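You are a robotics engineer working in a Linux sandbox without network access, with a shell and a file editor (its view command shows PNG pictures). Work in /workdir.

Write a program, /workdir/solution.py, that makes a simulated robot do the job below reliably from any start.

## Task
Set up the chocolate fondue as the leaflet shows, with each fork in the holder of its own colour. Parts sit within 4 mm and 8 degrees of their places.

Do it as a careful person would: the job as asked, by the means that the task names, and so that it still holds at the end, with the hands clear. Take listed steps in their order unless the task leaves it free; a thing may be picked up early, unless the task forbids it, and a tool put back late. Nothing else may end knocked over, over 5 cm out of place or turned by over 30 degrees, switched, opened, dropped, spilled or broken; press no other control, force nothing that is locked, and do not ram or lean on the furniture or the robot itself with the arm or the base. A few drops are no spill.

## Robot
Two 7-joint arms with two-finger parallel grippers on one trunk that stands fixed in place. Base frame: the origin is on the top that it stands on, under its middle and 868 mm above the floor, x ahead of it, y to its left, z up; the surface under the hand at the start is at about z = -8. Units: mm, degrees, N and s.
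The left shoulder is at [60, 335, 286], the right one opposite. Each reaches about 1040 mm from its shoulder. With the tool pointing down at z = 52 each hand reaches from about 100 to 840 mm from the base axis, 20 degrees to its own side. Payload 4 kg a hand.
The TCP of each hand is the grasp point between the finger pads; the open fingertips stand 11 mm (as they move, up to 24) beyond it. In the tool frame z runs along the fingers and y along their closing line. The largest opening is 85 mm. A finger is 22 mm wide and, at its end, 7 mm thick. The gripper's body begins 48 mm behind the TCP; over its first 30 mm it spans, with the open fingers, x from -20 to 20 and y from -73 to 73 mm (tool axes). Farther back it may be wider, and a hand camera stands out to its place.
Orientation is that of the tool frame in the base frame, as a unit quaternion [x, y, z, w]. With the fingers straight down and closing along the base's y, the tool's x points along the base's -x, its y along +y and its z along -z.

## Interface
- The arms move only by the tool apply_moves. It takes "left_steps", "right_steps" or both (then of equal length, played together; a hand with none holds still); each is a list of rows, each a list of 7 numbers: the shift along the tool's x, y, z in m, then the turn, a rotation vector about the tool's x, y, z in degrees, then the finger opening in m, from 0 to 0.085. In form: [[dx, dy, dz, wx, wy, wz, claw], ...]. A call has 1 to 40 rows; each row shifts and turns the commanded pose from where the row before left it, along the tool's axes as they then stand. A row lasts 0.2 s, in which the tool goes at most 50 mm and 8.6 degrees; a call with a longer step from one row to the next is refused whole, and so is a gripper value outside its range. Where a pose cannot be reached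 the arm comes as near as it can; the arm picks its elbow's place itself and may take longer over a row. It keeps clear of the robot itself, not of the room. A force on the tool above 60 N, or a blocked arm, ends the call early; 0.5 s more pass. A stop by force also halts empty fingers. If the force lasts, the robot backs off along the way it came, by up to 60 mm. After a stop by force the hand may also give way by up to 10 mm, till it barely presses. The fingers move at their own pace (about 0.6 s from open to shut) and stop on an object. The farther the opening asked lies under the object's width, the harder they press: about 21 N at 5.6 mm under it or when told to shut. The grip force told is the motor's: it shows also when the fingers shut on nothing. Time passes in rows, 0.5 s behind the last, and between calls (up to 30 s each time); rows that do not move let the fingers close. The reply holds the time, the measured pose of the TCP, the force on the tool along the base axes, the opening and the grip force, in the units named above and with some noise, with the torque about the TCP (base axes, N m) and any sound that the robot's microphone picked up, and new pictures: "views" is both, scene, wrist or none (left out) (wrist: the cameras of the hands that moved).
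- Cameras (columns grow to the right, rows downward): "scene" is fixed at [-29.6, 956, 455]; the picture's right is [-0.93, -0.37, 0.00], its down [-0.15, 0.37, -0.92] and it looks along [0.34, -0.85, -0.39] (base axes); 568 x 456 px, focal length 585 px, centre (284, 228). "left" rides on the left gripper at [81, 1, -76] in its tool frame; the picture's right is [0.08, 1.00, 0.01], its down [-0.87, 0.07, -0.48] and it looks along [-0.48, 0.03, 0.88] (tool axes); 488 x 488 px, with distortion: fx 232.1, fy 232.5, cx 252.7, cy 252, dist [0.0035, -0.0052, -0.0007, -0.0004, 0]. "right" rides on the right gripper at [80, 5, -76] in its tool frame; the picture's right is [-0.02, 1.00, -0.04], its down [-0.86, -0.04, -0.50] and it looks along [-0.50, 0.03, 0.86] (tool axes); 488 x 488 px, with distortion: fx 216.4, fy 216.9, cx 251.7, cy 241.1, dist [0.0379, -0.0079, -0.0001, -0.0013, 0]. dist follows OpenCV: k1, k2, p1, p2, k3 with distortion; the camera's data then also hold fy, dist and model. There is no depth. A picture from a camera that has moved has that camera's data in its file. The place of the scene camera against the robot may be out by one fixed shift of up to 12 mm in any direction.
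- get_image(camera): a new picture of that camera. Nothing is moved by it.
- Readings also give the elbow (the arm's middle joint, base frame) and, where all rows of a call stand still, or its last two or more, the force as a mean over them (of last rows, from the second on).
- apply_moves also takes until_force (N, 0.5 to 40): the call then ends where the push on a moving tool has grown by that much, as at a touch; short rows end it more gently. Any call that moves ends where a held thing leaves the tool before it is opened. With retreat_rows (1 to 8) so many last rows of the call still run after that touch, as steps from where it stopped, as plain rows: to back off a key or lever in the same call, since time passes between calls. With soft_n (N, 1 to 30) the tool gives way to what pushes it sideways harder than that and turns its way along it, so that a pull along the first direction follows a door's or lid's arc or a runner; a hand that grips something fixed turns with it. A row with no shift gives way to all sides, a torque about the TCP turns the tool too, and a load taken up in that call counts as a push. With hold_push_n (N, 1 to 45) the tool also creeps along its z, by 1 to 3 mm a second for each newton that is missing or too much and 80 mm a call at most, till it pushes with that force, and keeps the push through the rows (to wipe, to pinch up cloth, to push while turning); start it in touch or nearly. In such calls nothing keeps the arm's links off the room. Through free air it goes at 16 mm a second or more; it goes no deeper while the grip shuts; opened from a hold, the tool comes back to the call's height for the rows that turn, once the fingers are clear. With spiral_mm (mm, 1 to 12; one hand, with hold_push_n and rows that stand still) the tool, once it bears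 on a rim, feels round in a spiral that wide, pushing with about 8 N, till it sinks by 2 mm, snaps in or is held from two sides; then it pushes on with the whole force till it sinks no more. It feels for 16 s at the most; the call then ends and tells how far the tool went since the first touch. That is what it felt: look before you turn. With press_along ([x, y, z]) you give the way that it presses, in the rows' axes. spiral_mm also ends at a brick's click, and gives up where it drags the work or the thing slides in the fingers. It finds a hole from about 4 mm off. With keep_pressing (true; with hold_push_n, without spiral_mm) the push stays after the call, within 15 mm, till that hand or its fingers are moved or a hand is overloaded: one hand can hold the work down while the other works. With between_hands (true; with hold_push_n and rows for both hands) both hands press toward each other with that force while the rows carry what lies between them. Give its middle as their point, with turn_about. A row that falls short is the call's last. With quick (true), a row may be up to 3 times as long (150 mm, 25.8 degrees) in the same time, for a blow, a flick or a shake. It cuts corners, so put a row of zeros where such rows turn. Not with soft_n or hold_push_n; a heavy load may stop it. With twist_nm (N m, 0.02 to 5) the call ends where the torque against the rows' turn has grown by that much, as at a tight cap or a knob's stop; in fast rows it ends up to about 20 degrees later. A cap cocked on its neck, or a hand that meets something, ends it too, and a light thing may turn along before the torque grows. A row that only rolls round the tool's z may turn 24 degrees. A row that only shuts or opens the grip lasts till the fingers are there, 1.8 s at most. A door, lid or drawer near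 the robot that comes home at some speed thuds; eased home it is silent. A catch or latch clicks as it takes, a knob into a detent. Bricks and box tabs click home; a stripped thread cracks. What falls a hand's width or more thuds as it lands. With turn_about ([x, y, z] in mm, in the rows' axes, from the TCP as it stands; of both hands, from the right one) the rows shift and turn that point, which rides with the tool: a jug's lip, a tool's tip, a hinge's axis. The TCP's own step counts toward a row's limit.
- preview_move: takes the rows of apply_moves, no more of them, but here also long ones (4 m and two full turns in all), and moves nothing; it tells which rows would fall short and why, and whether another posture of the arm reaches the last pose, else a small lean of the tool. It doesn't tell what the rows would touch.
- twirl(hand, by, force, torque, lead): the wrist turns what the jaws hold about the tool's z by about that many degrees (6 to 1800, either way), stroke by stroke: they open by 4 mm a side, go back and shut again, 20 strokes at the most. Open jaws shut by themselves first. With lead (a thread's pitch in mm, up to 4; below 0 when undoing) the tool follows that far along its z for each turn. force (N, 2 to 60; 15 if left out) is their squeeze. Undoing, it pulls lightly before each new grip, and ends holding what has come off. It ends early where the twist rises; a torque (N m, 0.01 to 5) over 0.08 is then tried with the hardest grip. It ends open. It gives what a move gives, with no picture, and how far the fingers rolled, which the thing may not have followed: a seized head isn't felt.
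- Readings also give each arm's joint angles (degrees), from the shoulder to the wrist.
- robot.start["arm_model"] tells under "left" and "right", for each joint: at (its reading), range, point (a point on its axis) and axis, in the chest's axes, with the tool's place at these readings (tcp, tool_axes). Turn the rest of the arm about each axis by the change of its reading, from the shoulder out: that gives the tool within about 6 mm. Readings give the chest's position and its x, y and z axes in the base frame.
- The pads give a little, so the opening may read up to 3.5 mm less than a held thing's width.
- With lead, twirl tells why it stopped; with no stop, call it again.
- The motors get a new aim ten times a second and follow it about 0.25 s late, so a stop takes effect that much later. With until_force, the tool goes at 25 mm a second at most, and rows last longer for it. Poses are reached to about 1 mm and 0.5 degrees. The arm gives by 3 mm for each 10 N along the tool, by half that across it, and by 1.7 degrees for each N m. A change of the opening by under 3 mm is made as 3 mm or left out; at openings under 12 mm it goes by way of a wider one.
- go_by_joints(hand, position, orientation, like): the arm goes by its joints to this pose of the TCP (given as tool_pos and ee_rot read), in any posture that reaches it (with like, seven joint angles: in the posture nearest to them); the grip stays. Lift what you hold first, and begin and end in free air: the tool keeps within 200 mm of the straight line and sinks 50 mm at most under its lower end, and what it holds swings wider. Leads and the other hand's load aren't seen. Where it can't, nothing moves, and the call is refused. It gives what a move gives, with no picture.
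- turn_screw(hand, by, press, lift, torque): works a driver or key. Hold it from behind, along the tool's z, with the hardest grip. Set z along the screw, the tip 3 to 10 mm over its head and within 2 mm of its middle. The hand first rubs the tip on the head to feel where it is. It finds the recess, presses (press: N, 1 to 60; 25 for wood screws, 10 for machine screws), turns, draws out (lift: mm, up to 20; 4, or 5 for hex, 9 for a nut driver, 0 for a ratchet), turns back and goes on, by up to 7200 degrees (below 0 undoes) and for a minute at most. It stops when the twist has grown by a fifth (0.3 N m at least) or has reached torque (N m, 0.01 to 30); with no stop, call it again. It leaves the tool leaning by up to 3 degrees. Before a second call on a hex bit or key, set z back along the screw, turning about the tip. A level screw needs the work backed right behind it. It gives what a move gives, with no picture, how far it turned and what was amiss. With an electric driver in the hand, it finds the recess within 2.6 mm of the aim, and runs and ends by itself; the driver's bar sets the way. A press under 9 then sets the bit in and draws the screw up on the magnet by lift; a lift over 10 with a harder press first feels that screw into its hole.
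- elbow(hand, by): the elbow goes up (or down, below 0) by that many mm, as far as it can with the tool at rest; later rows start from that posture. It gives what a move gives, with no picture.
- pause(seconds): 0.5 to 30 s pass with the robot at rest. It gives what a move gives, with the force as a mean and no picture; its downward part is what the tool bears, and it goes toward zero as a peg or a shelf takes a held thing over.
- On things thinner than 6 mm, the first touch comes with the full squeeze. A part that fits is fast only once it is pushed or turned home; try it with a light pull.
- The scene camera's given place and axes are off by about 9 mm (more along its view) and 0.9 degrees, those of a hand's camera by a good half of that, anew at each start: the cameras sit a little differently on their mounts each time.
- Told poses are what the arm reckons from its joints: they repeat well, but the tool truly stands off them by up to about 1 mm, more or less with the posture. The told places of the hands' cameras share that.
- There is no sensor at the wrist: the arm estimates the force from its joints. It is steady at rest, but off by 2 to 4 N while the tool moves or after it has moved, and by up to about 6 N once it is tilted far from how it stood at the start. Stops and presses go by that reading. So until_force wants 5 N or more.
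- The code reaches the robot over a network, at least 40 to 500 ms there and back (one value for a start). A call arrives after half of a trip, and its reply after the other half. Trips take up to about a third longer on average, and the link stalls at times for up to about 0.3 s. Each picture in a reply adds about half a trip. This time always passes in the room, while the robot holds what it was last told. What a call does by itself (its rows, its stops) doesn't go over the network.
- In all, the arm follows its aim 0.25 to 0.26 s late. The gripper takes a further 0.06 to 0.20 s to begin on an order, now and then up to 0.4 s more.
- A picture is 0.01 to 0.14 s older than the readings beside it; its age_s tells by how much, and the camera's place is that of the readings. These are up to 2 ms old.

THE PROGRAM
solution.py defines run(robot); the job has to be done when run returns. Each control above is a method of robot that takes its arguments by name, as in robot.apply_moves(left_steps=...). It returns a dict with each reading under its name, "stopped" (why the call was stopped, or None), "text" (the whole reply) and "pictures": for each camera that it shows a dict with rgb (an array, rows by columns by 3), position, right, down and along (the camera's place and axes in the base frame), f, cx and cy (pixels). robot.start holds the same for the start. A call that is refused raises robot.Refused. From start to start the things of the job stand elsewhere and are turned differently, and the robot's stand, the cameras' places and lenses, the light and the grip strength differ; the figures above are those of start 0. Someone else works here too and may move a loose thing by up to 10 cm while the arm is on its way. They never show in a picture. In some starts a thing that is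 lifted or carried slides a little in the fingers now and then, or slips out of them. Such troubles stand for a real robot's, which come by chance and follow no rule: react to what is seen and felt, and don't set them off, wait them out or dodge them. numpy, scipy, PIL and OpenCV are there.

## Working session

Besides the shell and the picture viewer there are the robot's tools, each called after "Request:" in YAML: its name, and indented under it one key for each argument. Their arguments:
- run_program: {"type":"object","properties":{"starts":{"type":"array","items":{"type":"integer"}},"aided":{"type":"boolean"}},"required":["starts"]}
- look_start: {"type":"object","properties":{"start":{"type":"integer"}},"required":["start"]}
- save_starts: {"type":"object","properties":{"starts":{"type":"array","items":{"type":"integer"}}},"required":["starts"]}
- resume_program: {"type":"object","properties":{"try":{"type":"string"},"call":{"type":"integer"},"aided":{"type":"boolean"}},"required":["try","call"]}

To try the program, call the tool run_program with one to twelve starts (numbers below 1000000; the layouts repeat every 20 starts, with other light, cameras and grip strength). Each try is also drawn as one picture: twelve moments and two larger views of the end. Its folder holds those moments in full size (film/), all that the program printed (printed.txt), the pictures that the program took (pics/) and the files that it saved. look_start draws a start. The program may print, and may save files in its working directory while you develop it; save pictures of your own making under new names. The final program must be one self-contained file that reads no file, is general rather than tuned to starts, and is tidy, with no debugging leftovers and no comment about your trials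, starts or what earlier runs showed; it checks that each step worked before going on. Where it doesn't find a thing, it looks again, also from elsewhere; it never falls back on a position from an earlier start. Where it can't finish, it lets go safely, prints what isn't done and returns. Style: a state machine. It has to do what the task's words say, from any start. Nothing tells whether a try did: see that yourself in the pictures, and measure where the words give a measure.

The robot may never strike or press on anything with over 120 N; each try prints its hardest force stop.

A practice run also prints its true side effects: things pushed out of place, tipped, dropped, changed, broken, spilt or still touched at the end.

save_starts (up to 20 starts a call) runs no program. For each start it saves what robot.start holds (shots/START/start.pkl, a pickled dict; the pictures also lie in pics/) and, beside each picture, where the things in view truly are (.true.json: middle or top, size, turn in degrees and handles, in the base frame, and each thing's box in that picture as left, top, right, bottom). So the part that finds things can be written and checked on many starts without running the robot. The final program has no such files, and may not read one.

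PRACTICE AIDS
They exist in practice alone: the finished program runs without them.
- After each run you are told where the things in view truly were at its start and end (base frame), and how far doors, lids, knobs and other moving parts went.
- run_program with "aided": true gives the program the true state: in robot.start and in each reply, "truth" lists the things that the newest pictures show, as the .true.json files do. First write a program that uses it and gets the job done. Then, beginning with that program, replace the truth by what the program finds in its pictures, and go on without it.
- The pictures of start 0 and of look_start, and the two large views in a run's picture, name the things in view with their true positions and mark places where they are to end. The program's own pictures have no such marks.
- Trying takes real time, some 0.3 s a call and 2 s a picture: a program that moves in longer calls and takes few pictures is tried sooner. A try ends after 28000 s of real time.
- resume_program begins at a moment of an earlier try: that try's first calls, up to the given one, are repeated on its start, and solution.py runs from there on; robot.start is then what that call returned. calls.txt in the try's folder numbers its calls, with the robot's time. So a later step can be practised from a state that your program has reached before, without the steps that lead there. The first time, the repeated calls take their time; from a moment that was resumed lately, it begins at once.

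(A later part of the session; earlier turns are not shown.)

Request:
run_program:
  starts: [70,72,76,77,80,64]
  aided: true

```text
start 70: the program ran to its end; ended at 1491 s after 617 calls; force stops 0; side effects: none; picture: runs/021_start70/film.png
truly, at the start (base frame, mm): burner cup middle [246.0, 383.0, 20.0], turned 88.0 degrees; fuel paste tub middle [216.0, 232.0, 24.0], turned 128.0 degrees; flame ring middle [197.0, 164.0, 16.0], turned 12.0 degrees; iron leg middle [258.0, 162.0, 56.0], turned 83.0 degrees; iron leg middle [292.0, 135.0, 56.0], turned -123.0 degrees; iron leg middle [377.0, 129.0, 56.0], turned -52.0 degrees; pot ring middle [313.0, 274.0, 23.0], turned -85.0 degrees; chocolate pot middle [344.0, -383.0, 40.0], turned -134.0 degrees; green dipping fork middle [230.0, -229.0, 83.0], turned -85.0 degrees; red dipping fork middle [235.0, -288.0, 83.0], turned -85.0 degrees; blue dipping fork middle [240.0, -347.0, 83.0], turned -85.0 degrees; yellow dipping fork middle [246.0, -406.0, 83.0], turned -85.0 degrees; nutcracker lever middle [612.0, 305.0, 217.0], turned to -0.0 degrees (shut 0.0, open 62.0); citrus press lever middle [596.0, 554.0, 340.0], turned to -0.0 degrees (shut 0.0, open 65.0); orange half middle [304.0, 494.0, 26.0], turned 95.0 degrees; leaflet middle [544.0, -70.0, 128.0], turned -87.0 degrees
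truly, at the end (base frame, mm): burner cup middle [266.0, -27.0, 37.0], turned 169.0 degrees; flame ring middle [267.0, -27.0, 60.0], turned -136.0 degrees; iron leg middle [231.0, 23.0, 74.0], turned 100.0 degrees; iron leg middle [240.0, -83.0, 74.0], turned -148.0 degrees; pot ring middle [262.0, -36.0, 115.0], turned 155.0 degrees; chocolate pot middle [270.0, -55.0, 138.0], turned -83.0 degrees; green dipping fork middle [236.0, -138.0, 101.0], turned 51.0 degrees; red dipping fork middle [294.0, 89.0, 101.0], turned -153.0 degrees; blue dipping fork middle [314.0, -136.0, 101.0], turned -107.0 degrees; yellow dipping fork middle [214.0, 79.0, 101.0], turned -59.0 degrees; orange half middle [289.0, 662.0, 26.0], turned 95.0 degrees
truly, parts that move: nutcracker lever turns from 0 (shut) to 62 (open) degrees: -0 at the start, -0 to -0 on the way, -0 at the end; citrus press lever turns from 0 (shut) to 65 (open) degrees: -0 at the start, -0 to -0 on the way, -0 at the end; oat flaker crank turns from 0 (shut) to 360 (open) degrees: 0 at the start, 0 to 0 on the way, 0 at the end; nut mill crank turns from 0 (shut) to 360 (open) degrees: 0 at the start, 0 to 0 on the way, 0 at the end
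leg 1: it slipped out of the fingers
leg 1: it slipped out of the fingers
leg 2: it slipped out of the fingers
yellow fork: the fingers shut to 0.0 mm
yellow fork: stopped in row 12 (right hand): the held thing left the t
The fondue is set up.

start 72: the program ran to its end; ended at 1313 s after 482 calls; force stops 0; side effects: none; picture: runs/021_start72/film.png
truly, at the start (base frame, mm): burner cup middle [229.0, 210.0, 19.0], turned 32.0 degrees; fuel paste tub middle [246.0, 276.0, 22.0], turned -179.0 degrees; flame ring middle [237.0, 348.0, 15.0], turned -150.0 degrees; iron leg middle [276.0, 176.0, 53.0], turned -31.0 degrees; iron leg middle [337.0, 208.0, 53.0], turned 108.0 degrees; iron leg middle [376.0, 187.0, 53.0], turned 148.0 degrees; pot ring middle [344.0, 313.0, 21.0], turned -43.0 degrees; chocolate pot middle [390.0, -262.0, 38.0], turned -95.0 degrees; green dipping fork middle [284.0, -168.0, 78.0], turned -83.0 degrees; red dipping fork middle [290.0, -223.0, 78.0], turned -83.0 degrees; blue dipping fork middle [297.0, -279.0, 78.0], turned -83.0 degrees; yellow dipping fork middle [303.0, -334.0, 78.0], turned -83.0 degrees; citrus press lever middle [620.0, 613.0, 325.0], turned to -0.0 degrees (shut 0.0, open 65.0); nutcracker lever middle [643.0, 364.0, 202.0], turned to -0.0 degrees (shut 0.0, open 62.0); orange half middle [334.0, 547.0, 26.0], turned 97.0 degrees; citrus press middle [581.0, 608.0, 92.0], turned -83.0 degrees
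truly, at the end (base frame, mm): burner cup middle [312.0, 23.0, 35.0], turned -51.0 degrees; fuel paste tub middle [312.0, 23.0, 43.0], turned 98.0 degrees; flame ring middle [312.0, 22.0, 56.0], turned 142.0 degrees; iron leg middle [289.0, -31.0, 70.0], turned -115.0 degrees; iron leg middle [369.0, 29.0, 70.0], turned 100.0 degrees; iron leg middle [406.0, 11.0, 26.0], turned -82.0 degrees; pot ring middle [345.0, 313.0, 21.0], turned -43.0 degrees; chocolate pot middle [390.0, -262.0, 38.0], turned -95.0 degrees; green dipping fork middle [284.0, -168.0, 78.0], turned -83.0 degrees; red dipping fork middle [290.0, -223.0, 78.0], turned -83.0 degrees; blue dipping fork middle [297.0, -278.0, 78.0], turned -83.0 degrees; yellow dipping fork middle [303.0, -334.0, 78.0], turned -83.0 degrees; juice glass middle [209.0, 624.0, 36.0], turned 97.0 degrees; orange half middle [315.0, 707.0, 26.0], turned 97.0 degrees
truly, parts that move: citrus press lever turns from 0 (shut) to 65 (open) degrees: -0 at the start, -0 to -0 on the way, -0 at the end; nutcracker lever turns from 0 (shut) to 62 (open) degrees: -0 at the start, -0 to -0 on the way, -0 at the end
The flame ring may have moved.
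leg 3: neither hand can get at it
leg 3: neither hand can get at it
leg 3: neither hand can get at it
leg 3: neither hand can get at it
leg 3: neither hand can get at it
leg 3: neither hand can get at it
leg 3: neither hand can get at it
leg 3: neither hand can get at it
leg 3: neither hand can get at it
leg 3: neither hand can get at it
Not done: leg 3, pot ring, pot, red fork, yellow fork, green fork, blu

start 76: the program ran to its end; ended at 3040 s after 1120 calls; force stops 0; side effects: none; picture: runs/021_start76/film.png
truly, at the start (base frame, mm): burner cup middle [267.0, 338.0, 19.0], turned -81.0 degrees; fuel paste tub middle [258.0, 454.0, 23.0], turned -176.0 degrees; flame ring middle [323.0, 432.0, 16.0], turned -33.0 degrees; iron leg middle [289.0, 209.0, 55.0], turned 61.0 degrees; iron leg middle [353.0, 198.0, 55.0], turned 106.0 degrees; iron leg middle [417.0, 229.0, 55.0], turned -142.0 degrees; pot ring middle [382.0, 332.0, 22.0], turned -41.0 degrees; chocolate pot middle [452.0, -314.0, 40.0], turned 12.0 degrees; green dipping fork middle [255.0, -153.0, 82.0], turned -90.0 degrees; red dipping fork middle [255.0, -211.0, 82.0], turned -90.0 degrees; blue dipping fork middle [255.0, -269.0, 82.0], turned -90.0 degrees; yellow dipping fork middle [254.0, -327.0, 82.0], turned -90.0 degrees; citrus press lever middle [690.0, 589.0, 331.0], turned to -0.0 degrees (shut 0.0, open 65.0); orange half middle [396.0, 559.0, 26.0], turned 90.0 degrees; orange half middle [396.0, 640.0, 26.0], turned 90.0 degrees; breakfast board middle [396.0, 629.0, 2.0], turned 90.0 degrees
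truly, at the end (base frame, mm): burner cup middle [310.0, 42.0, 37.0], turned 23.0 degrees; flame ring middle [308.0, 41.0, 59.0], turned -135.0 degrees; iron leg middle [279.0, -11.0, 73.0], turned -28.0 degrees; iron leg middle [369.0, 41.0, 73.0], turned 33.0 degrees; iron leg middle [279.0, 94.0, 73.0], turned -126.0 degrees; pot ring middle [306.0, 50.0, 114.0], turned 30.0 degrees; chocolate pot middle [310.0, 17.0, 136.0], turned -90.0 degrees; green dipping fork middle [266.0, -37.0, 90.0], turned -145.0 degrees; red dipping fork middle [345.0, 149.0, 100.0], turned -45.0 degrees; blue dipping fork middle [255.0, -269.0, 82.0], turned -90.0 degrees; yellow dipping fork middle [272.0, 147.0, 100.0], turned -125.0 degrees
truly, parts that move: citrus press lever turns from 0 (shut) to 65 (open) degrees: -0 at the start, -0 to -0 on the way, -0 at the end; nutcracker lever turns from 0 (shut) to 62 (open) degrees: -0 at the start, -0 to -0 on the way, -0 at the end; nut mill crank turns from 0 (shut) to 360 (open) degrees: 0 at the start, 0 to 0 on the way, 0 at the end; oat flaker crank turns from 0 (shut) to 360 (open) degrees: 0 at the start, 0 to 0 on the way, 0 at the end
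yellow fork: the fingers shut to 0.0 mm
yellow fork: neither hand can get at it
green fork: neither hand can get at it
green fork: neither hand can get at it
green fork: neither hand can get at it
green fork: neither hand can get at it
green fork: neither hand can get at it
green fork: neither hand can get at it
green fork: neither hand can get at it
green fork: neither hand can get at it
Not done: green fork, blue fork

start 77: the program ran to its end; ended at 1239 s after 569 calls; force stops 0; side effects: none; picture: runs/021_start77/film.png
truly, at the start (base frame, mm): burner cup middle [230.0, 455.0, 19.0], turned 154.0 degrees; fuel paste tub middle [238.0, 341.0, 23.0], turned -165.0 degrees; flame ring middle [315.0, 479.0, 16.0], turned 152.0 degrees; iron leg middle [274.0, 254.0, 55.0], turned 135.0 degrees; iron leg middle [371.0, 248.0, 55.0], turned 101.0 degrees; iron leg middle [407.0, 233.0, 55.0], turned 70.0 degrees; pot ring middle [370.0, 373.0, 22.0], turned -91.0 degrees; chocolate pot middle [407.0, -232.0, 40.0], turned -58.0 degrees; green dipping fork middle [235.0, -106.0, 82.0], turned -91.0 degrees; red dipping fork middle [234.0, -164.0, 82.0], turned -91.0 degrees; blue dipping fork middle [240.0, -232.0, 82.0], turned 1.0 degrees; yellow dipping fork middle [231.0, -280.0, 82.0], turned -91.0 degrees; citrus press lever middle [683.0, 627.0, 338.0], turned to -0.0 degrees (shut 0.0, open 65.0); nutcracker lever middle [672.0, 378.0, 217.0], turned to -0.0 degrees (shut 0.0, open 62.0); leaflet middle [580.0, 80.0, 128.0], turned -98.0 degrees; granite base middle [292.0, 86.0, 35.0], turned -91.0 degrees
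truly, at the end (base frame, mm): burner cup middle [293.0, 86.0, 37.0], turned 64.0 degrees; fuel paste tub middle [293.0, 86.0, 44.0], turned -63.0 degrees; flame ring middle [293.0, 85.0, 58.0], turned -139.0 degrees; iron leg middle [261.0, 34.0, 72.0], turned 44.0 degrees; iron leg middle [263.0, 138.0, 72.0], turned 8.0 degrees; iron leg middle [352.0, 84.0, 72.0], turned -17.0 degrees; pot ring middle [288.0, 94.0, 113.0], turned 29.0 degrees; chocolate pot middle [289.0, 62.0, 136.0], turned -95.0 degrees; green dipping fork middle [252.0, -24.0, 99.0], turned -28.0 degrees; red dipping fork middle [331.0, 195.0, 99.0], turned -74.0 degrees; blue dipping fork middle [329.0, -20.0, 99.0], turned 11.0 degrees; yellow dipping fork middle [257.0, 197.0, 99.0], turned -35.0 degrees; juice glass middle [274.0, 696.0, 39.0], turned 89.0 degrees
truly, parts that move: citrus press lever turns from 0 (shut) to 65 (open) degrees: -0 at the start, -0 to -0 on the way, -0 at the end; nutcracker lever turns from 0 (shut) to 62 (open) degrees: -0 at the start, -0 to -0 on the way, -0 at the end; oat flaker crank turns from 0 (shut) to 360 (open) degrees: 0 at the start, 0 to 0 on the way, 0 at the end
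yellow fork: it met no seat
The fondue is set up.

start 80: the program ran to its end; ended at 1731 s after 748 calls; force stops 0; side effects: none; picture: runs/021_start80/film.png
truly, at the start (base frame, mm): burner cup middle [225.0, 268.0, 16.0], turned 160.0 degrees; fuel paste tub middle [269.0, 489.0, 20.0], turned 49.0 degrees; flame ring middle [203.0, 465.0, 13.0], turned -59.0 degrees; iron leg middle [261.0, 240.0, 53.0], turned -100.0 degrees; iron leg middle [313.0, 238.0, 53.0], turned -110.0 degrees; iron leg middle [378.0, 233.0, 53.0], turned -121.0 degrees; pot ring middle [318.0, 389.0, 19.0], turned 20.0 degrees; chocolate pot middle [452.0, -234.0, 37.0], turned 86.0 degrees; green dipping fork middle [241.0, -126.0, 80.0], turned 170.0 degrees; red dipping fork middle [244.0, -185.0, 80.0], turned -87.0 degrees; blue dipping fork middle [248.0, -244.0, 80.0], turned -87.0 degrees; yellow dipping fork middle [251.0, -303.0, 80.0], turned -87.0 degrees; citrus press lever middle [630.0, 646.0, 332.0], turned to -0.0 degrees (shut 0.0, open 65.0); nutcracker lever middle [639.0, 396.0, 211.0], turned to -0.0 degrees (shut 0.0, open 62.0); leaflet middle [586.0, 79.0, 124.0], turned -89.0 degrees; granite base middle [283.0, 75.0, 32.0], turned -87.0 degrees
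truly, at the end (base frame, mm): iron leg middle [256.0, 20.0, 71.0], turned -81.0 degrees; iron leg middle [345.0, 78.0, 71.0], turned 22.0 degrees; iron leg middle [249.0, 126.0, 71.0], turned -68.0 degrees; pot ring middle [279.0, 67.0, 112.0], turned 153.0 degrees; chocolate pot middle [286.0, 47.0, 136.0], turned -88.0 degrees; green dipping fork middle [250.0, -35.0, 98.0], turned -155.0 degrees; red dipping fork middle [319.0, 186.0, 98.0], turned -105.0 degrees; blue dipping fork middle [330.0, -31.0, 98.0], turned 172.0 degrees; yellow dipping fork middle [239.0, 185.0, 98.0], turned -68.0 degrees; orange half middle [328.0, 757.0, 22.0], turned 93.0 degrees
truly, parts that move: citrus press lever turns from 0 (shut) to 65 (open) degrees: -0 at the start, -0 to -0 on the way, -0 at the end; nutcracker lever turns from 0 (shut) to 62 (open) degrees: -0 at the start, -0 to -0 on the way, -0 at the end; oat flaker crank turns from 0 (shut) to 360 (open) degrees: 0 at the start, 0 to 0 on the way, 0 at the end; nut mill crank turns from 0 (shut) to 360 (open) degrees: 0 at the start, 0 to 0 on the way, 0 at the end
burner cup: it met no seat
The flame ring may have moved.
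The leg may have moved.
The fondue is set up.

start 64: the program ran to its end; ended at 1062 s after 508 calls; force stops 0; side effects: none; picture: runs/021_start64/film.png
truly, at the start (base frame, mm): burner cup middle [198.0, 294.0, 15.0], turned -102.0 degrees; fuel paste tub middle [231.0, 194.0, 19.0], turned 67.0 degrees; flame ring middle [287.0, 350.0, 12.0], turned -168.0 degrees; iron leg middle [305.0, 116.0, 52.0], turned 5.0 degrees; iron leg middle [340.0, 152.0, 52.0], turned -21.0 degrees; iron leg middle [420.0, 116.0, 52.0], turned 158.0 degrees; pot ring middle [342.0, 238.0, 18.0], turned 151.0 degrees; chocolate pot middle [447.0, -394.0, 36.0], turned 111.0 degrees; green dipping fork middle [259.0, -255.0, 79.0], turned -85.0 degrees; red dipping fork middle [264.0, -314.0, 79.0], turned -85.0 degrees; blue dipping fork middle [268.0, -373.0, 79.0], turned -85.0 degrees; yellow dipping fork middle [273.0, -433.0, 79.0], turned -85.0 degrees; nutcracker lever middle [639.0, 276.0, 185.0], turned to -0.0 degrees (shut 0.0, open 62.0); leaflet middle [571.0, -17.0, 123.0], turned -84.0 degrees; granite base middle [297.0, -52.0, 31.0], turned -85.0 degrees; fondue board middle [317.0, -51.0, 16.0], turned -85.0 degrees
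truly, at the end (base frame, mm): burner cup middle [297.0, -52.0, 33.0], turned 6.0 degrees; fuel paste tub middle [298.0, -53.0, 41.0], turned 12.0 degrees; flame ring middle [298.0, -52.0, 56.0], turned 50.0 degrees; iron leg middle [359.0, -48.0, 70.0], turned -33.0 degrees; iron leg middle [271.0, -108.0, 70.0], turned -106.0 degrees; iron leg middle [262.0, -2.0, 70.0], turned 70.0 degrees; pot ring middle [294.0, -60.0, 112.0], turned 155.0 degrees; chocolate pot middle [298.0, -80.0, 135.0], turned -87.0 degrees; green dipping fork middle [266.0, -169.0, 97.0], turned -93.0 degrees; red dipping fork middle [330.0, 59.0, 97.0], turned -85.0 degrees; blue dipping fork middle [344.0, -163.0, 97.0], turned -96.0 degrees; yellow dipping fork middle [251.0, 56.0, 97.0], turned -69.0 degrees
truly, parts that move: nutcracker lever turns from 0 (shut) to 62 (open) degrees: -0 at the start, -0 to -0 on the way, -0 at the end; citrus press lever turns from 0 (shut) to 65 (open) degrees: -0 at the start, -0 to -0 on the way, -0 at the end; nut mill crank turns from 0 (shut) to 360 (open) degrees: 0 at the start, 0 to 0 on the way, 0 at the end; oat flaker crank turns from 0 (shut) to 360 (open) degrees: 0 at the start, 0 to 0 on the way, 0 at the end
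The fondue is set up.
```

```bash
cd /workdir && ls && wc -l src/*
```

```text
base.pkl
body.py
build.sh
cal.pkl
col.pkl
consts.txt
core.py
data.py
dev.py
dims.py
drop.py
ed.py
exp1.py
exp2.py
exp3.py
exp4.py
exp5.py
fits.pkl
fo.py
fx.pkl
id0.pkl
id1.pkl
known20.pkl
known22.pkl
known25.pkl
known27.pkl
known28.pkl
known30.pkl
lf.sh
lg.py
lib0.py
lv.sh
m2.py
m3.py
m4.py
m5.py
meas.py
mont.py
mv.py
o1.txt
o2.txt
off.py
pics
rep.py
runs
sh.py
shots
solution.py
src
src_v1
src_v2
src_v3
src_v4
start0
sv.py
t1.py
t10.py
t11.py
t12.py
t13.py
t14.py
t15.py
t16.py
t17.py
t18.py
t19.py
t2.py
t20.py
t21.py
t22.py
t23.py
t24.py
t25.py
t26.py
t27.py
t28.py
t29.py
t3.py
t30.py
t31.py
t31b.py
t32.py
t33.py
t34.py
t35.py
t36.py
t37.py
t38.py
t4.py
t5.py
t6.py
t7.py
t8.py
t9.py
tk.py
truth.pkl
tt.py
v
vis0.py
w13.pkl
   14 src/10_head.py
  146 src/20_geom.py
   86 src/30_view.py
  150 src/35_kit.py
  230 src/40_fit.py
   97 src/42_tumbled.py
  111 src/45_calib.py
  153 src/50_arm.py
  171 src/60_plan.py
  101 src/70_scene.py
  558 src/80_task.py
 1817 total
```

```bash
cd /workdir && cat src/80_task.py
```

```text
# ---------------------------------------------------------------- the job

@dataclass
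class Step:
    """One part to be put in its place."""
    name: str
    kind: Kind
    spot: np.ndarray        # where its origin ends, in the base's axes at the nominal size
    entry: float            # how far above that it first meets its seat
    cover: str = None       # the later part that hides it
    placed: Item = None
    tries: int = 0          # how often it has been let go in its place
    rests: int = 0          # how often it has been set down on the way
    failed: list = field(default_factory=list)      # tool poses at which picking it up went wrong


def leaflet_steps(base):
    steps = [Step(CUP.name, CUP, 0 * UP, 5, FLAME.name),
             Step(TUB.name, TUB, 3 * UP, 23, FLAME.name),
             Step(FLAME.name, FLAME, 25 * UP, 12, POT.name),
             *[Step(f"leg {k + 1}", LEG, spot, 15, RING.name) for k, spot in enumerate(SOCKET_SPOTS[[2, 0, 1]])],
             Step(RING.name, RING, 86.5 * UP, 13, POT.name),
             Step(POT.name, POT, 80 * UP, 14),
             *[Step(FORKS[colour].name, FORKS[colour], base.holders[colour], 39)
               for colour in sorted(COLOURS, key=lambda colour: base.holders[colour][0])]]
    k = base.size
    return [replace(step, kind=step.kind.scaled(k), spot=step.spot * k, entry=step.entry * k) for step in steps]


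class Fondue:
    """The state machine.  Each state does one thing, checks it, and returns the next state."""
    MOST_SETBACKS, MOST_TRIES, MOST_AUDITS = 25, 5, 4
    ZONES = {"left": 330.0, "middle": 0.0, "right": -300.0}     # along the board, from the base
    ASIDES = ((0, 0), (0, 0), (2, 0), (-2, 0), (4, 0), (0, 0), (-4, 0), (0, 2), (0, -2),       # along and across the pads
              (6, 0), (-6, 0), (3, 1.5), (-3, 1.5), (3, -1.5), (-3, -1.5), (0, 0))

    def __init__(self, robot):
        self.link = Link(robot)
        self.arms = {name: Arm(self.link, name) for name in ("left", "right")}
        self.arm = None         # the arm at work; the other one is parked
        self.slab = None        # rough pose of the granite
        self.bases = {}         # the base as each hand's camera has measured it
        self.steps, self.loose, self.glass = [], [], []
        self.step = self.plan = self.target = None
        self.direct = True      # whether the plan ends in the part's place, or only at a rest on the board
        self.grasped = self.in_hand = None      # the carried part in tool axes: as taken, and as last seen
        self.second_go = False  # whether the carried part has already met with trouble
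        self.setbacks = self.audits = 0

    def run(self):
        state = self.find_base
        while state:
            try:
                state = state()
            except Trouble as trouble:
                print(f"{self.step.name if self.step else 'looking round'}: {trouble}")
                self.setbacks += 1
                if state == self.finish:
                    break
                state = self.recover
            if state and self.setbacks >= self.MOST_SETBACKS:
                state = self.finish
        left_over = [step.name for step in self.steps if not step.placed] if self.steps else ["everything"]
        print("Not done: " + ", ".join(left_over) if left_over else "The fondue is set up.")

    # -- getting about

    @property
    def base(self):
        return self.bases.get(self.arm.name) or self.bases["left"]

    def parts(self):
        return self.loose + [step.placed for step in self.steps if step.placed]

    def things(self):
        base = self.base
        fittings = Item(BOARD_FITTINGS.scaled(base.size), base.pose.moved(-SLAB_THICKNESS * base.size * UP))
        return [Item(BASE.scaled(base.size), base.pose), fittings, *self.glass, *self.parts()]

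    def terrain(self, without=None):
        return Terrain(self.base.ground(surroundings=True), [thing for thing in self.things() if thing is not without])

    def way(self, terrain, start, goal, load=None):
        """A route that stays above every loose part which someone could have pushed into it."""
        line = np.linspace(start[:2], goal[:2], 20)
        tops = [item.top for item in self.loose if norm(line - item.pose.p[:2]).min() < 220]
        body = np.concatenate([*hand_points(85)] + ([load.surface(5)] if load else []))
        return route(self.arm, terrain, start, goal, body, max(tops, default=0) + 12)

    def fly(self, goal):
        arm = self.arm
        if self.bases:
            arm.travel(self.way(self.terrain(), arm.stance, arm.stance_at(goal)), still=2)
        else:
            arm.travel([arm.stance_at(goal)], still=2)

    def bring(self, goal):
        """Flies with the part in the fingers."""
        arm, load = self.arm, Item(self.step.kind, self.in_hand)
        arm.travel(self.way(self.terrain(), arm.stance, arm.stance_at(goal), load), still=2)

    def look_from(self, goal):
        self.fly(goal)
        return self.arm.look()

    def park(self):
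        side = self.arm.side
        self.arm.unwind(Pose(np.array([150, 800, 420.0]), frame(-100)) if side > 0
                        else Pose(np.array([330, -620, 370.0]), frame(-170)))

    def stand_by(self):
        """Brings the working arm into an easy posture high over its side of the board."""
        side = self.arm.side
        tool = Pose(np.array([340, 130 + 230 * side, 370.0]), frame(-165 if side > 0 else -140))
        if self.arm.tool.p[2] < 360:
            self.fly(tool)
        self.arm.unwind(tool)

    def take_over(self, arm):
        if arm is not self.arm:
            self.stand_by()
            self.park()
            self.arm = arm
            self.stand_by()
        elif abs(arm.reading("joint angles")[2]) > 60:
            self.stand_by()

    # -- looking

    def confirm(self, item, views, spread=(2, 2, 0.5, 1, 1, 2)):
        """An item's pose as the views show it; False if it is not about where it was, None if they do not tell."""
        kind, others = item.kind, [thing for thing in self.things() if thing is not item]
        found = fit(kind, item.pose, views, spread, others=others)
        if kind.tips_over and item.pose.lean < 10:
            rim = Pose(item.pose(HOLDER_HEIGHT * UP))
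            starts = [rim.nudged(np.r_[0, 0, 0, lean]) @ rim.inverse() @ item.pose for lean in (0 * UP, *polar(3.5, around(6)))]
            found = max([found] + [fit(kind, start, views, (1.5, 1.5, 0.3, 3, 3, 0), (5, 3, 2, 1.2), others, pivot=rim)
                                   for start in starts], key=lambda other: other.support)
        if found.count < 15 + 15 * len(views):
            return None
        if kind.period > 120 and len(views) > 2:
            found.pose = turned_to_key(kind, found.pose, views)
        return found.pose if convincing(kind, found, views) else False

    def missing(self):
        """The kinds of the parts that are still needed and whose place is not known."""
        kinds = [step.kind for step in self.steps if not step.placed]
        for item in self.loose:
            kinds.pop([kind.name for kind in kinds].index(item.kind.name))
        return kinds

    def scan(self, zone, again):
        """Looks at one zone of the board from several sides and brings the list of loose parts up to date."""
        middle = self.base.pose.p[1] + self.ZONES[zone]
        if zone != "middle":
            self.take_over(self.arms[zone])
        self.arm.opening = 85
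        height, yaw = (280 if zone == "left" else 330) + 25 * again, -90 - 25 * again
        spots = [(380, -120), (250, -120), (250, 10), (380, 10), (380, 140), (250, 140)]
        views = [self.look_from(camera_at([x + 25 * again, middle + y, height], yaw, -10)) for x, y in spots]
        centre = np.array([320, middle, self.base.board_level])
        for item in [i for i in self.loose if abs(i.pose.p[1] - middle) < 200]:
            if self.confirm(item, views) is False:
                self.loose.remove(item)
        for kind in self.missing():
            found = self.find_standing(kind, views, centre, 200)
            if found:
                self.loose.append(Item(kind, found.pose))
        if zone == "left":
            self.glass = [find_glass(views, self.base)]
        return views, centre

    def find_standing(self, kind, views, centre, half):
        """The fit of a part of this kind that stands round `centre` or on the base and is not yet known, or None."""
        base = self.base
        levels = base.board_level + np.array([0, BLOCK_HEIGHT if kind.name == RING.name else -BOARD_THICKNESS]) * base.size
        spots = [spot for z in levels for spot in candidates(kind, views, [*centre[:2], z], (half, half), 5)]
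        spots += candidates(kind, views, base.pose.p, (90, 135), 3)
        spots += [candidates(kind, views, base.pose(step.spot), (15, 15), 1)[0]
                  for step in self.steps if step.kind.name == kind.name and (step.tries or step is self.step)]
        known, ground = [thing for thing in self.things() if thing.kind.name == kind.name], base.ground()
        spots = [(score - (max(ground[Terrain.cells(point)] - point[2], 0) / 30) ** 2, point) for score, point in spots]
        for score, point in sorted(spots, key=first, reverse=True):
            if score > kind.least[0] and all(norm(item.pose.p - point) > 12 for item in known):
                found = settle(kind, point, views, self.things())
                if convincing(kind, found, views) and all(norm((i.pose.p - found.pose.p)[:2]) > 10 for i in known):
                    return found
        return None

    def find_fallen(self, kind, views, centre, half):
        """The likeliest fit of a part of this kind in any posture round `centre`."""
        base = self.base
        ground = base.ground()
        for arm in self.arms.values():
            ground[norm(Terrain.points()[..., :2] - arm.shoulder[:2]) < 85] = 300
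        space = np.concatenate([grid(Pose(np.array([*centre[:2], base.board_level + z])), half, half, 4).reshape(-1, 3)
                                for z in range(-8, 130, 6)])
        holders = Item(Kind("holders", BASE.tubes[:4]).scaled(base.size), base.pose)
        likeness = Likeness(kind, views, [holders, *self.parts()], Terrain(ground, self.things()))
        return fit_fallen(likeness, space[space[:, 2] > ground[Terrain.cells(space)]])

    def look_round(self, point, floor):
        """Close views of a point from the four easiest sides, with the hand above the floor."""
        terrain, hand = self.terrain(), np.concatenate(hand_points(70))
        stations = {arm: [] for arm in self.arms.values()}
        for heading in around(7) + 7 * self.setbacks:
            options = [(off, tool.moved(max(0, terrain.lift_needed(tool(hand)), floor - tool(hand)[:, 2].min()) * UP))
                       for off, tool in close_views(point, heading)]
            for arm, best in stations.items():
                best.append(max(((arm.ease(tool) - 0.5 * off, tool) for off, tool in options), key=first))
        stations = {arm: sorted(best, key=first)[-4:] for arm, best in stations.items()}
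        self.take_over(max(stations, key=lambda arm: min(stations[arm][0][0], 12) + (arm is self.arm)))
        arm = self.arm
        arm.opening = 85
        tools = [tool for _, tool in stations[arm] if arm.ease(tool) > 2]
        return [self.look_from(tool) for tool in sorted(tools, key=lambda tool: arm.stance_at(tool)[3])]

    def inspect(self, item):
        """Looks closely at a loose item that is in doubt.  Corrects its pose, or strikes it off."""
        views = self.look_round(item.middle, item.top + 15)
        self.loose.remove(item)
        if len(views) >= 3:
            found = self.find_standing(item.kind, views, item.middle, 130)
            if not found or found.support < 0.7:
                fallen = self.find_fallen(item.kind, views, item.middle, 110)
                found = fallen if fallen.support > (found.support + 0.1 if found else 0.44) else found
            if found:
                vague = found.pose.lean > 45 and found.lead < (0.03 if found.support > 0.66 else 0.1)
                self.loose.append(Item(item.kind, found.pose, item.inspections + 1, vague))

    def in_place(self, step, pose):
        off = self.base.pose.inverse() @ pose
        turned = abs(wrap(off.yaw, step.kind.period)) if step.kind.period > 90 else 0
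        half_way = step.kind.height / 2 * UP
        middle_off = norm(off(half_way) - step.spot - half_way) if step.tries < self.MOST_TRIES else 0
        return max(norm(off.p - step.spot), middle_off) < 3.4 + 0.1 * step.tries and max(off.lean, turned) < 6.5

    def gone(self, step, views):
        """Whether the views show that a placed part is no longer there."""
        hidden = any(other.placed for other in self.steps if other.name == step.cover)
        return bool(step.placed) and not hidden and self.confirm(step.placed, views) is False

    def measure(self, steps, views):
        """Measures placed parts.  One that is off its place or is not seen there counts as loose again."""
        for step, pose in [(step, self.confirm(step.placed, views, (2, 2, 2, 2, 2, 3))) for step in steps]:
            item = step.placed
            item.pose = pose or item.pose
            if not (pose and self.in_place(step, pose)):
                step.placed = None
                self.loose.append(item)
            if not pose:
                self.inspect(item)

    def holding(self):
        return 0.3 * self.step.kind.grip.width < self.arm.gap < self.step.kind.grip.width + 3.5

    def check_hold(self, view, slide=0.0):
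        """Makes sure that the part is still in the fingers, and measures how it sits there now.

        `slide` is how far it may have slid down in them.
        """
        if not self.holding():
            raise Trouble("it slipped out of the fingers")
        kind, tool = self.step.kind, view.tool
        found = fit(kind, tool @ self.grasped, [view], kind.grip.play, pivot=tool)
        if slide:
            slid = fit(kind, (tool @ self.in_hand).moved(-slide * UP), [view], kind.grip.play, pivot=tool)
            if slid.support > max(found.support + 0.12, kind.least[1]) and slid.count > 25:
                found, self.grasped = slid, tool.inverse() @ slid.pose
        if found.support >= kind.least[1]:
            self.in_hand = tool.inverse() @ found.pose

    # -- states

    def find_base(self):
        for self.arm in (self.arms["right"], self.arms["left"]):
            self.arm.travel([np.r_[self.arm.tool.p[:2], 360, self.arm.stance[3:]]])
            self.park()
        self.stand_by()
        for x, y in ((290, 60), (330, -60), (350, 200), (420, 60)):
            self.slab = find_granite(self.look_from(camera_at([x, y, 380], -110, -15)), 22.0)
            if self.slab:
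                return self.measure_base
        raise Trouble("the granite base is not in sight")

    def measure_base(self):
        """Calibrates the working arm's camera on the granite, and measures the base with it."""
        arm = self.arm
        heading = (-95 if arm.side > 0 else 5) - 5 * (self.setbacks % 3)
        orbit = [(330, 0, -10), (200, 0, 25), (215, -45, -22), (150, -90, 0), (240, -135, -15), (200, -180, 25)]
        stations = [looking_at(self.slab.p, distance, heading + yaw, tilt) for distance, yaw, tilt in orbit]
        stations += [camera_at(self.slab.p + (x, y * arm.side, 270), yaw, -5)
                     for x, y, yaw in ((60, 170, -150 + 30 * arm.side), (0, -110, -125 - 15 * arm.side))]
        views = [self.look_from(station) for station in stations]
        views = views[3:] + views[:3]
        result = calibrate(views, self.slab)
        if result is None:
            raise Trouble("the views of the granite do not agree")
        arm.mounting, own, level = result
        slab = Pose(np.array([*self.slab.p[:2], level]), self.slab.R)
        arm.white = white_balance(views, slab)
        for view, extra in zip(views, own):
            view.adjust(arm.mounting + extra, arm.white)
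        base = self.bases[arm.name] = Base(views, slab)
        self.slab, self.steps = base.pose, self.steps or leaflet_steps(base)
        return self.survey

    def survey(self):
        self.scan(self.arm.name, 0)
        if len(self.bases) < 2:
            self.take_over(self.arms["right"])
            return self.measure_base
        self.step = self.steps[0]
        return self.search if self.missing() else self.choose

    def search(self):
        """Looks for the parts whose place is not known, first where the hand is."""
        offset = self.arm.tool.p[1] - self.base.pose.p[1]
        for again, zone in product((0, 1), sorted(self.ZONES, key=lambda zone: abs(self.ZONES[zone] - offset))):
            views, centre = self.scan(zone, again)
            for kind in self.missing():
                found = self.find_fallen(kind, views, centre, 210)
                if found.support > 0.47 - 0.17 * again:
                    self.loose.append(Item(kind, found.pose))
                    self.inspect(self.loose[-1])
            if not self.missing():
                break
        if all(item.kind.name != self.step.kind.name for item in self.loose):
            print(f"{self.step.name}: not found")
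            return self.finish
        return self.choose

    def choose(self):
        """Takes the next step of the leaflet, and plans which arm does it and how."""
        self.step = step = next((step for step in self.steps if not step.placed), None)
        if step is None:
            self.audits += 1
            return self.audit if self.audits <= self.MOST_AUDITS else self.finish
        items = [item for item in self.loose if item.kind.name == step.kind.name]
        for item in items:
            if self.in_place(step, item.pose):
                step.placed = item
                self.loose.remove(item)
                return self.choose
        if not items:
            return self.search
        items = [item for item in items if self.in_seat(item)] or items
        for self.direct, rest in ((True, None), (False, 0), (False, 90)):
            plans = [plan for item in items for plan in self.plans_for(item, rest)]
            best = min(plans, key=lambda plan: plan.cost + 4 * (plan.arm is not self.arm), default=None)
            for self.plan in sorted(plans, key=lambda plan: (plan.arm is not best.arm, plan.cost)):
                self.take_over(self.plan.arm)
                if self.arm.can_follow(self.rehearsal()):
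                    return self.approach
        self.inspect(items[0])
        raise Trouble("neither hand can get at it")

    def in_seat(self, item):
        return norm(item.pose.p - self.base.pose(self.step.spot)) < 7 and item.pose.lean < 10

    def plans_for(self, item, rest):
        """Plans that take the item to its place, or else to a rest on the board at that lean."""
        step, terrain = self.step, self.terrain(without=item)
        slender, vague = step.kind.height > step.kind.grip.width, item.vague and step.rests < 2
        if {None: vague, 0: vague or slender or item.pose.lean < 45, 90: item.pose.lean < 45}[rest]:
            return []
        body = Item(step.kind, Pose(np.zeros(3))).surface(5)

        def targets(arm, held):
            base = self.bases[arm.name]
            if rest is None:
                return [base.pose @ Pose(step.spot, spin(yaw)) for yaw in np.arange(0, 360, step.kind.period or 15)]
            return [pose for pose in resting_places(base, step.kind, held, rest)
                    if norm(pose.p - item.pose.p) > 30 and terrain.clearance(pose(body) + 18 * UP) >= 15]

        return [plan for arm in self.arms.values() for plan in plan_grasps(arm, item, terrain, targets, step.failed)]

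    def hover(self):
        """The stance over the planned grasp from which the part is looked at."""
        pick = self.plan.item.pose @ self.plan.held
        return self.arm.stance_at(pick.moved(self.terrain().lift_needed(pick(np.concatenate(hand_points(70)))) * UP))

    def rehearsal(self):
        """The stances of the whole planned step."""
        arm, plan, terrain = self.arm, self.plan, self.terrain(without=self.plan.item)
        pick, place = (arm.stance_at(pose @ plan.held) for pose in (plan.item.pose, plan.place))
        return (self.way(terrain, arm.stance, self.hover()) + [pick]
                + self.way(terrain, pick, place, Item(self.step.kind, plan.held.inverse())))

    def approach(self):
        """Goes over the part, and checks that it and its neighbours are still where they were."""
        arm, item = self.arm, self.plan.item
        arm.opening = 70
        hover = self.hover()
        arm.travel(self.way(self.terrain(), arm.stance, hover)[:-1], still=2)
        views = [arm.look()]
        moved = [other for other in self.loose if norm(other.pose.p - item.pose.p) < 220
                 and not other.inspections and self.confirm(other, views) is False]
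        if not moved:
            if arm.tool.p[2] > hover[2] + 10 and arm.feel_to(pose_of(hover), 10) > 3:
                self.step.failed.append(pose_of(hover))
                raise Trouble("something is in the way")
            views.append(arm.look())
            if self.confirm(item, views[1:]) or item.inspections > 1:
                item.pose = item.pose.lean < 45 and self.confirm(item, views) or item.pose
                return self.grasp
            arm.feel_to(views[0].tool, 10)
        for other in moved or [item]:
            print(f"The {other.kind.name} may have moved.")
            self.inspect(other)
        return self.search if self.missing() else self.choose

    def grasp(self):
        arm, item = self.arm, self.plan.item
        pick = item.pose @ self.plan.held
        self.step.failed.append(pick)
        arm.set_fingers(self.plan.opening)
        if arm.feel_to(pick, 5) > 3:
            raise Trouble("the fingers met something on the way down")
        self.loose.remove(item)
        arm.set_fingers(0)
        if not self.holding():
            raise Trouble(f"the fingers shut to {arm.gap:.1f} mm")
        self.step.failed.pop()
        miss = arm.tool.inverse() @ pick
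        self.in_hand = self.grasped = Pose(miss.p * (1, 0, 1), turn(rotvec(miss.R) * (0, 1, 0))) @ self.plan.held.inverse()
        self.check_hold(arm.look())
        return self.lift

    def lift(self):
        """Raises the part.  If it lay partly under something, it is then drawn out lengthwise."""
        arm, item = self.arm, self.plan.item
        self.second_go, self.target = False, self.plan.place
        if self.direct and self.in_seat(item) and item.kind.period < 90:
            return self.centre
        stopped = arm.move(arm.tool.moved(50 * UP), 8)
        self.check_hold(arm.look())
        if stopped:
            raise Trouble(stopped)
        if item.pose.lean > 45:
            terrain, body = self.terrain(), item.surface(5) + 50 * UP
            back = unit((arm.tool.p - item.middle) * (1, 1, 0))
            way_out = next((d for d in range(0, 130, 10) if terrain.clearance(body + d * back) >= 3), 0)
            arm.feel_to(arm.tool.moved(way_out * back), 8)
        return self.carry if self.direct else self.rest

    def set_down(self, pose):
        """Puts the carried part down by touch."""
        arm = self.arm
        home = pose @ self.in_hand.inverse()
        self.bring(home.moved(75 * UP))
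        arm.feel_to(home.moved(-9 * UP), 3)
        self.loose.append(Item(self.step.kind, pose))
        self.let_go(self.loose[-1])

    def let_go(self, item):
        arm = self.arm
        arm.set_fingers(item.kind.grip.width + RELEASE_PLAY)
        self.in_hand = None
        arm.feel_to(arm.tool.moved((item.top - arm.tool.p[2] + 90) * UP), 10)

    def rest(self):
        """Sets the part down on the board, to take it anew."""
        self.setbacks += 1
        self.step.rests += 1
        self.set_down(self.plan.item.pose if self.direct else self.plan.place)
        self.inspect(self.loose[-1])
        return self.choose

    def carry(self):
        """Takes the part over its place, and looks once more at the base."""
        arm, base = self.arm, self.base
        goal = self.plan.place.moved((self.step.entry + 32) * UP) @ self.in_hand.inverse()
        self.bring(goal)
        view = arm.look()
        self.check_hold(view)
        self.target = (base.seen_in(view) or base.pose) @ base.pose.inverse() @ self.plan.place
        return self.seat

    def seat(self):
        """Lowers the part into its place by touch.

        An early touch means that it is on the rim or has slid down in the fingers.  Unless it is seen to have slid,
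        which black iron is not against the base, it is tried further aside till it sinks well below the rim.
        """
        arm, step, rim = self.arm, self.step, 0.0
        axes = spin(arm.stance[3])[:, :2]
        for aside in self.ASIDES:
            final = self.target.moved(axes @ aside) @ self.in_hand.inverse()
            arm.feel_to(final.moved((rim + step.entry + 5) * UP), 10)
            if arm.feel_to(final.moved(-9 * UP), 2) < 3:
                raise Trouble("it met no seat")
            short = arm.tool.p[2] - final.p[2]
            self.check_hold(arm.look(), short if short > 2.5 and step.kind.coat[0] != "iron" else 0)
            part = arm.tool @ self.in_hand
            if (part.p[2] - self.target.p[2] < max(2.8, step.entry / 2) or rim - short > max(6, 0.7 * step.entry)) \
                    and part.lean < 4:
                return self.centre if step.kind.tips_over else self.release
            rim = max(rim, short)
            arm.feel_to(arm.tool.moved((step.entry + 5) * UP), 5)
        raise Trouble("it did not go all the way in")

    def centre(self):
        """Shifts the part within its seat.  A fork is laid along its holder's wall, where it stays nearly upright."""
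        arm = self.arm
        part = arm.tool @ self.in_hand
        goal = Pose(np.r_[self.target.p[:2], part.p[2] + 1], spin(part.yaw))
        if self.step.kind.tips_over:
            side = arm.tool.R[:, 1] * (-1) ** self.step.tries
            goal = goal.nudged(np.r_[2.0 * side, 1.2 * np.cross(UP, side)])
        arm.move(goal @ self.in_hand.inverse(), 3, until_force=2 * TOUCH)
        return self.release

    def release(self):
        step = self.step
        step.placed, step.tries = Item(step.kind, self.plan.place), step.tries + 1
        self.let_go(step.placed)
        return self.verify

    def verify(self):
        """Measures the part that was let go, and checks that the earlier ones are still there."""
        self.arm.set_fingers(70)
        views = [self.base.anchor(self.arm.look())]
        self.measure([self.step], views)
        return self.audit if self.step.name == "leg 3" or any(self.gone(s, views) for s in self.steps) else self.choose

    def audit(self):
        """Looks at the set-up from several sides, and measures the pot and the forks once more."""
        views = [self.base.anchor(view) for view in self.look_round(self.base.pose(120 * UP), self.base.pose.p[2] + 200)]
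        self.measure([step for step in self.steps[:-5] if self.gone(step, views)]
                     + [step for step in self.steps[-5:] if step.placed], views)
        return self.finish if all(step.placed for step in self.steps) else self.choose

    def recover(self):
        """After trouble: goes on with the part if it is still held, else backs off and looks round."""
        if len(self.bases) < 2:
            return self.measure_base if self.bases else self.find_base
        arm = self.arm
        if self.in_hand and self.holding():
            arm.feel_to(arm.tool.moved(25 * UP), 8)
            self.second_go = not self.second_go
            return self.carry if self.direct and self.second_go else self.rest
        self.in_hand = None
        arm.set_fingers(max(arm.opening, arm.gap + 8))
        arm.feel_to(arm.tool.moved(60 * UP), 10)
        return self.search if self.step else self.choose

    def finish(self):
        """Sets down what is still held, and takes the hand away."""
        if self.in_hand and self.holding():
            self.set_down(self.plan.item.pose)
        self.stand_by()
        self.park()
        return None


def run(robot):
    Fondue(robot).run()
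```

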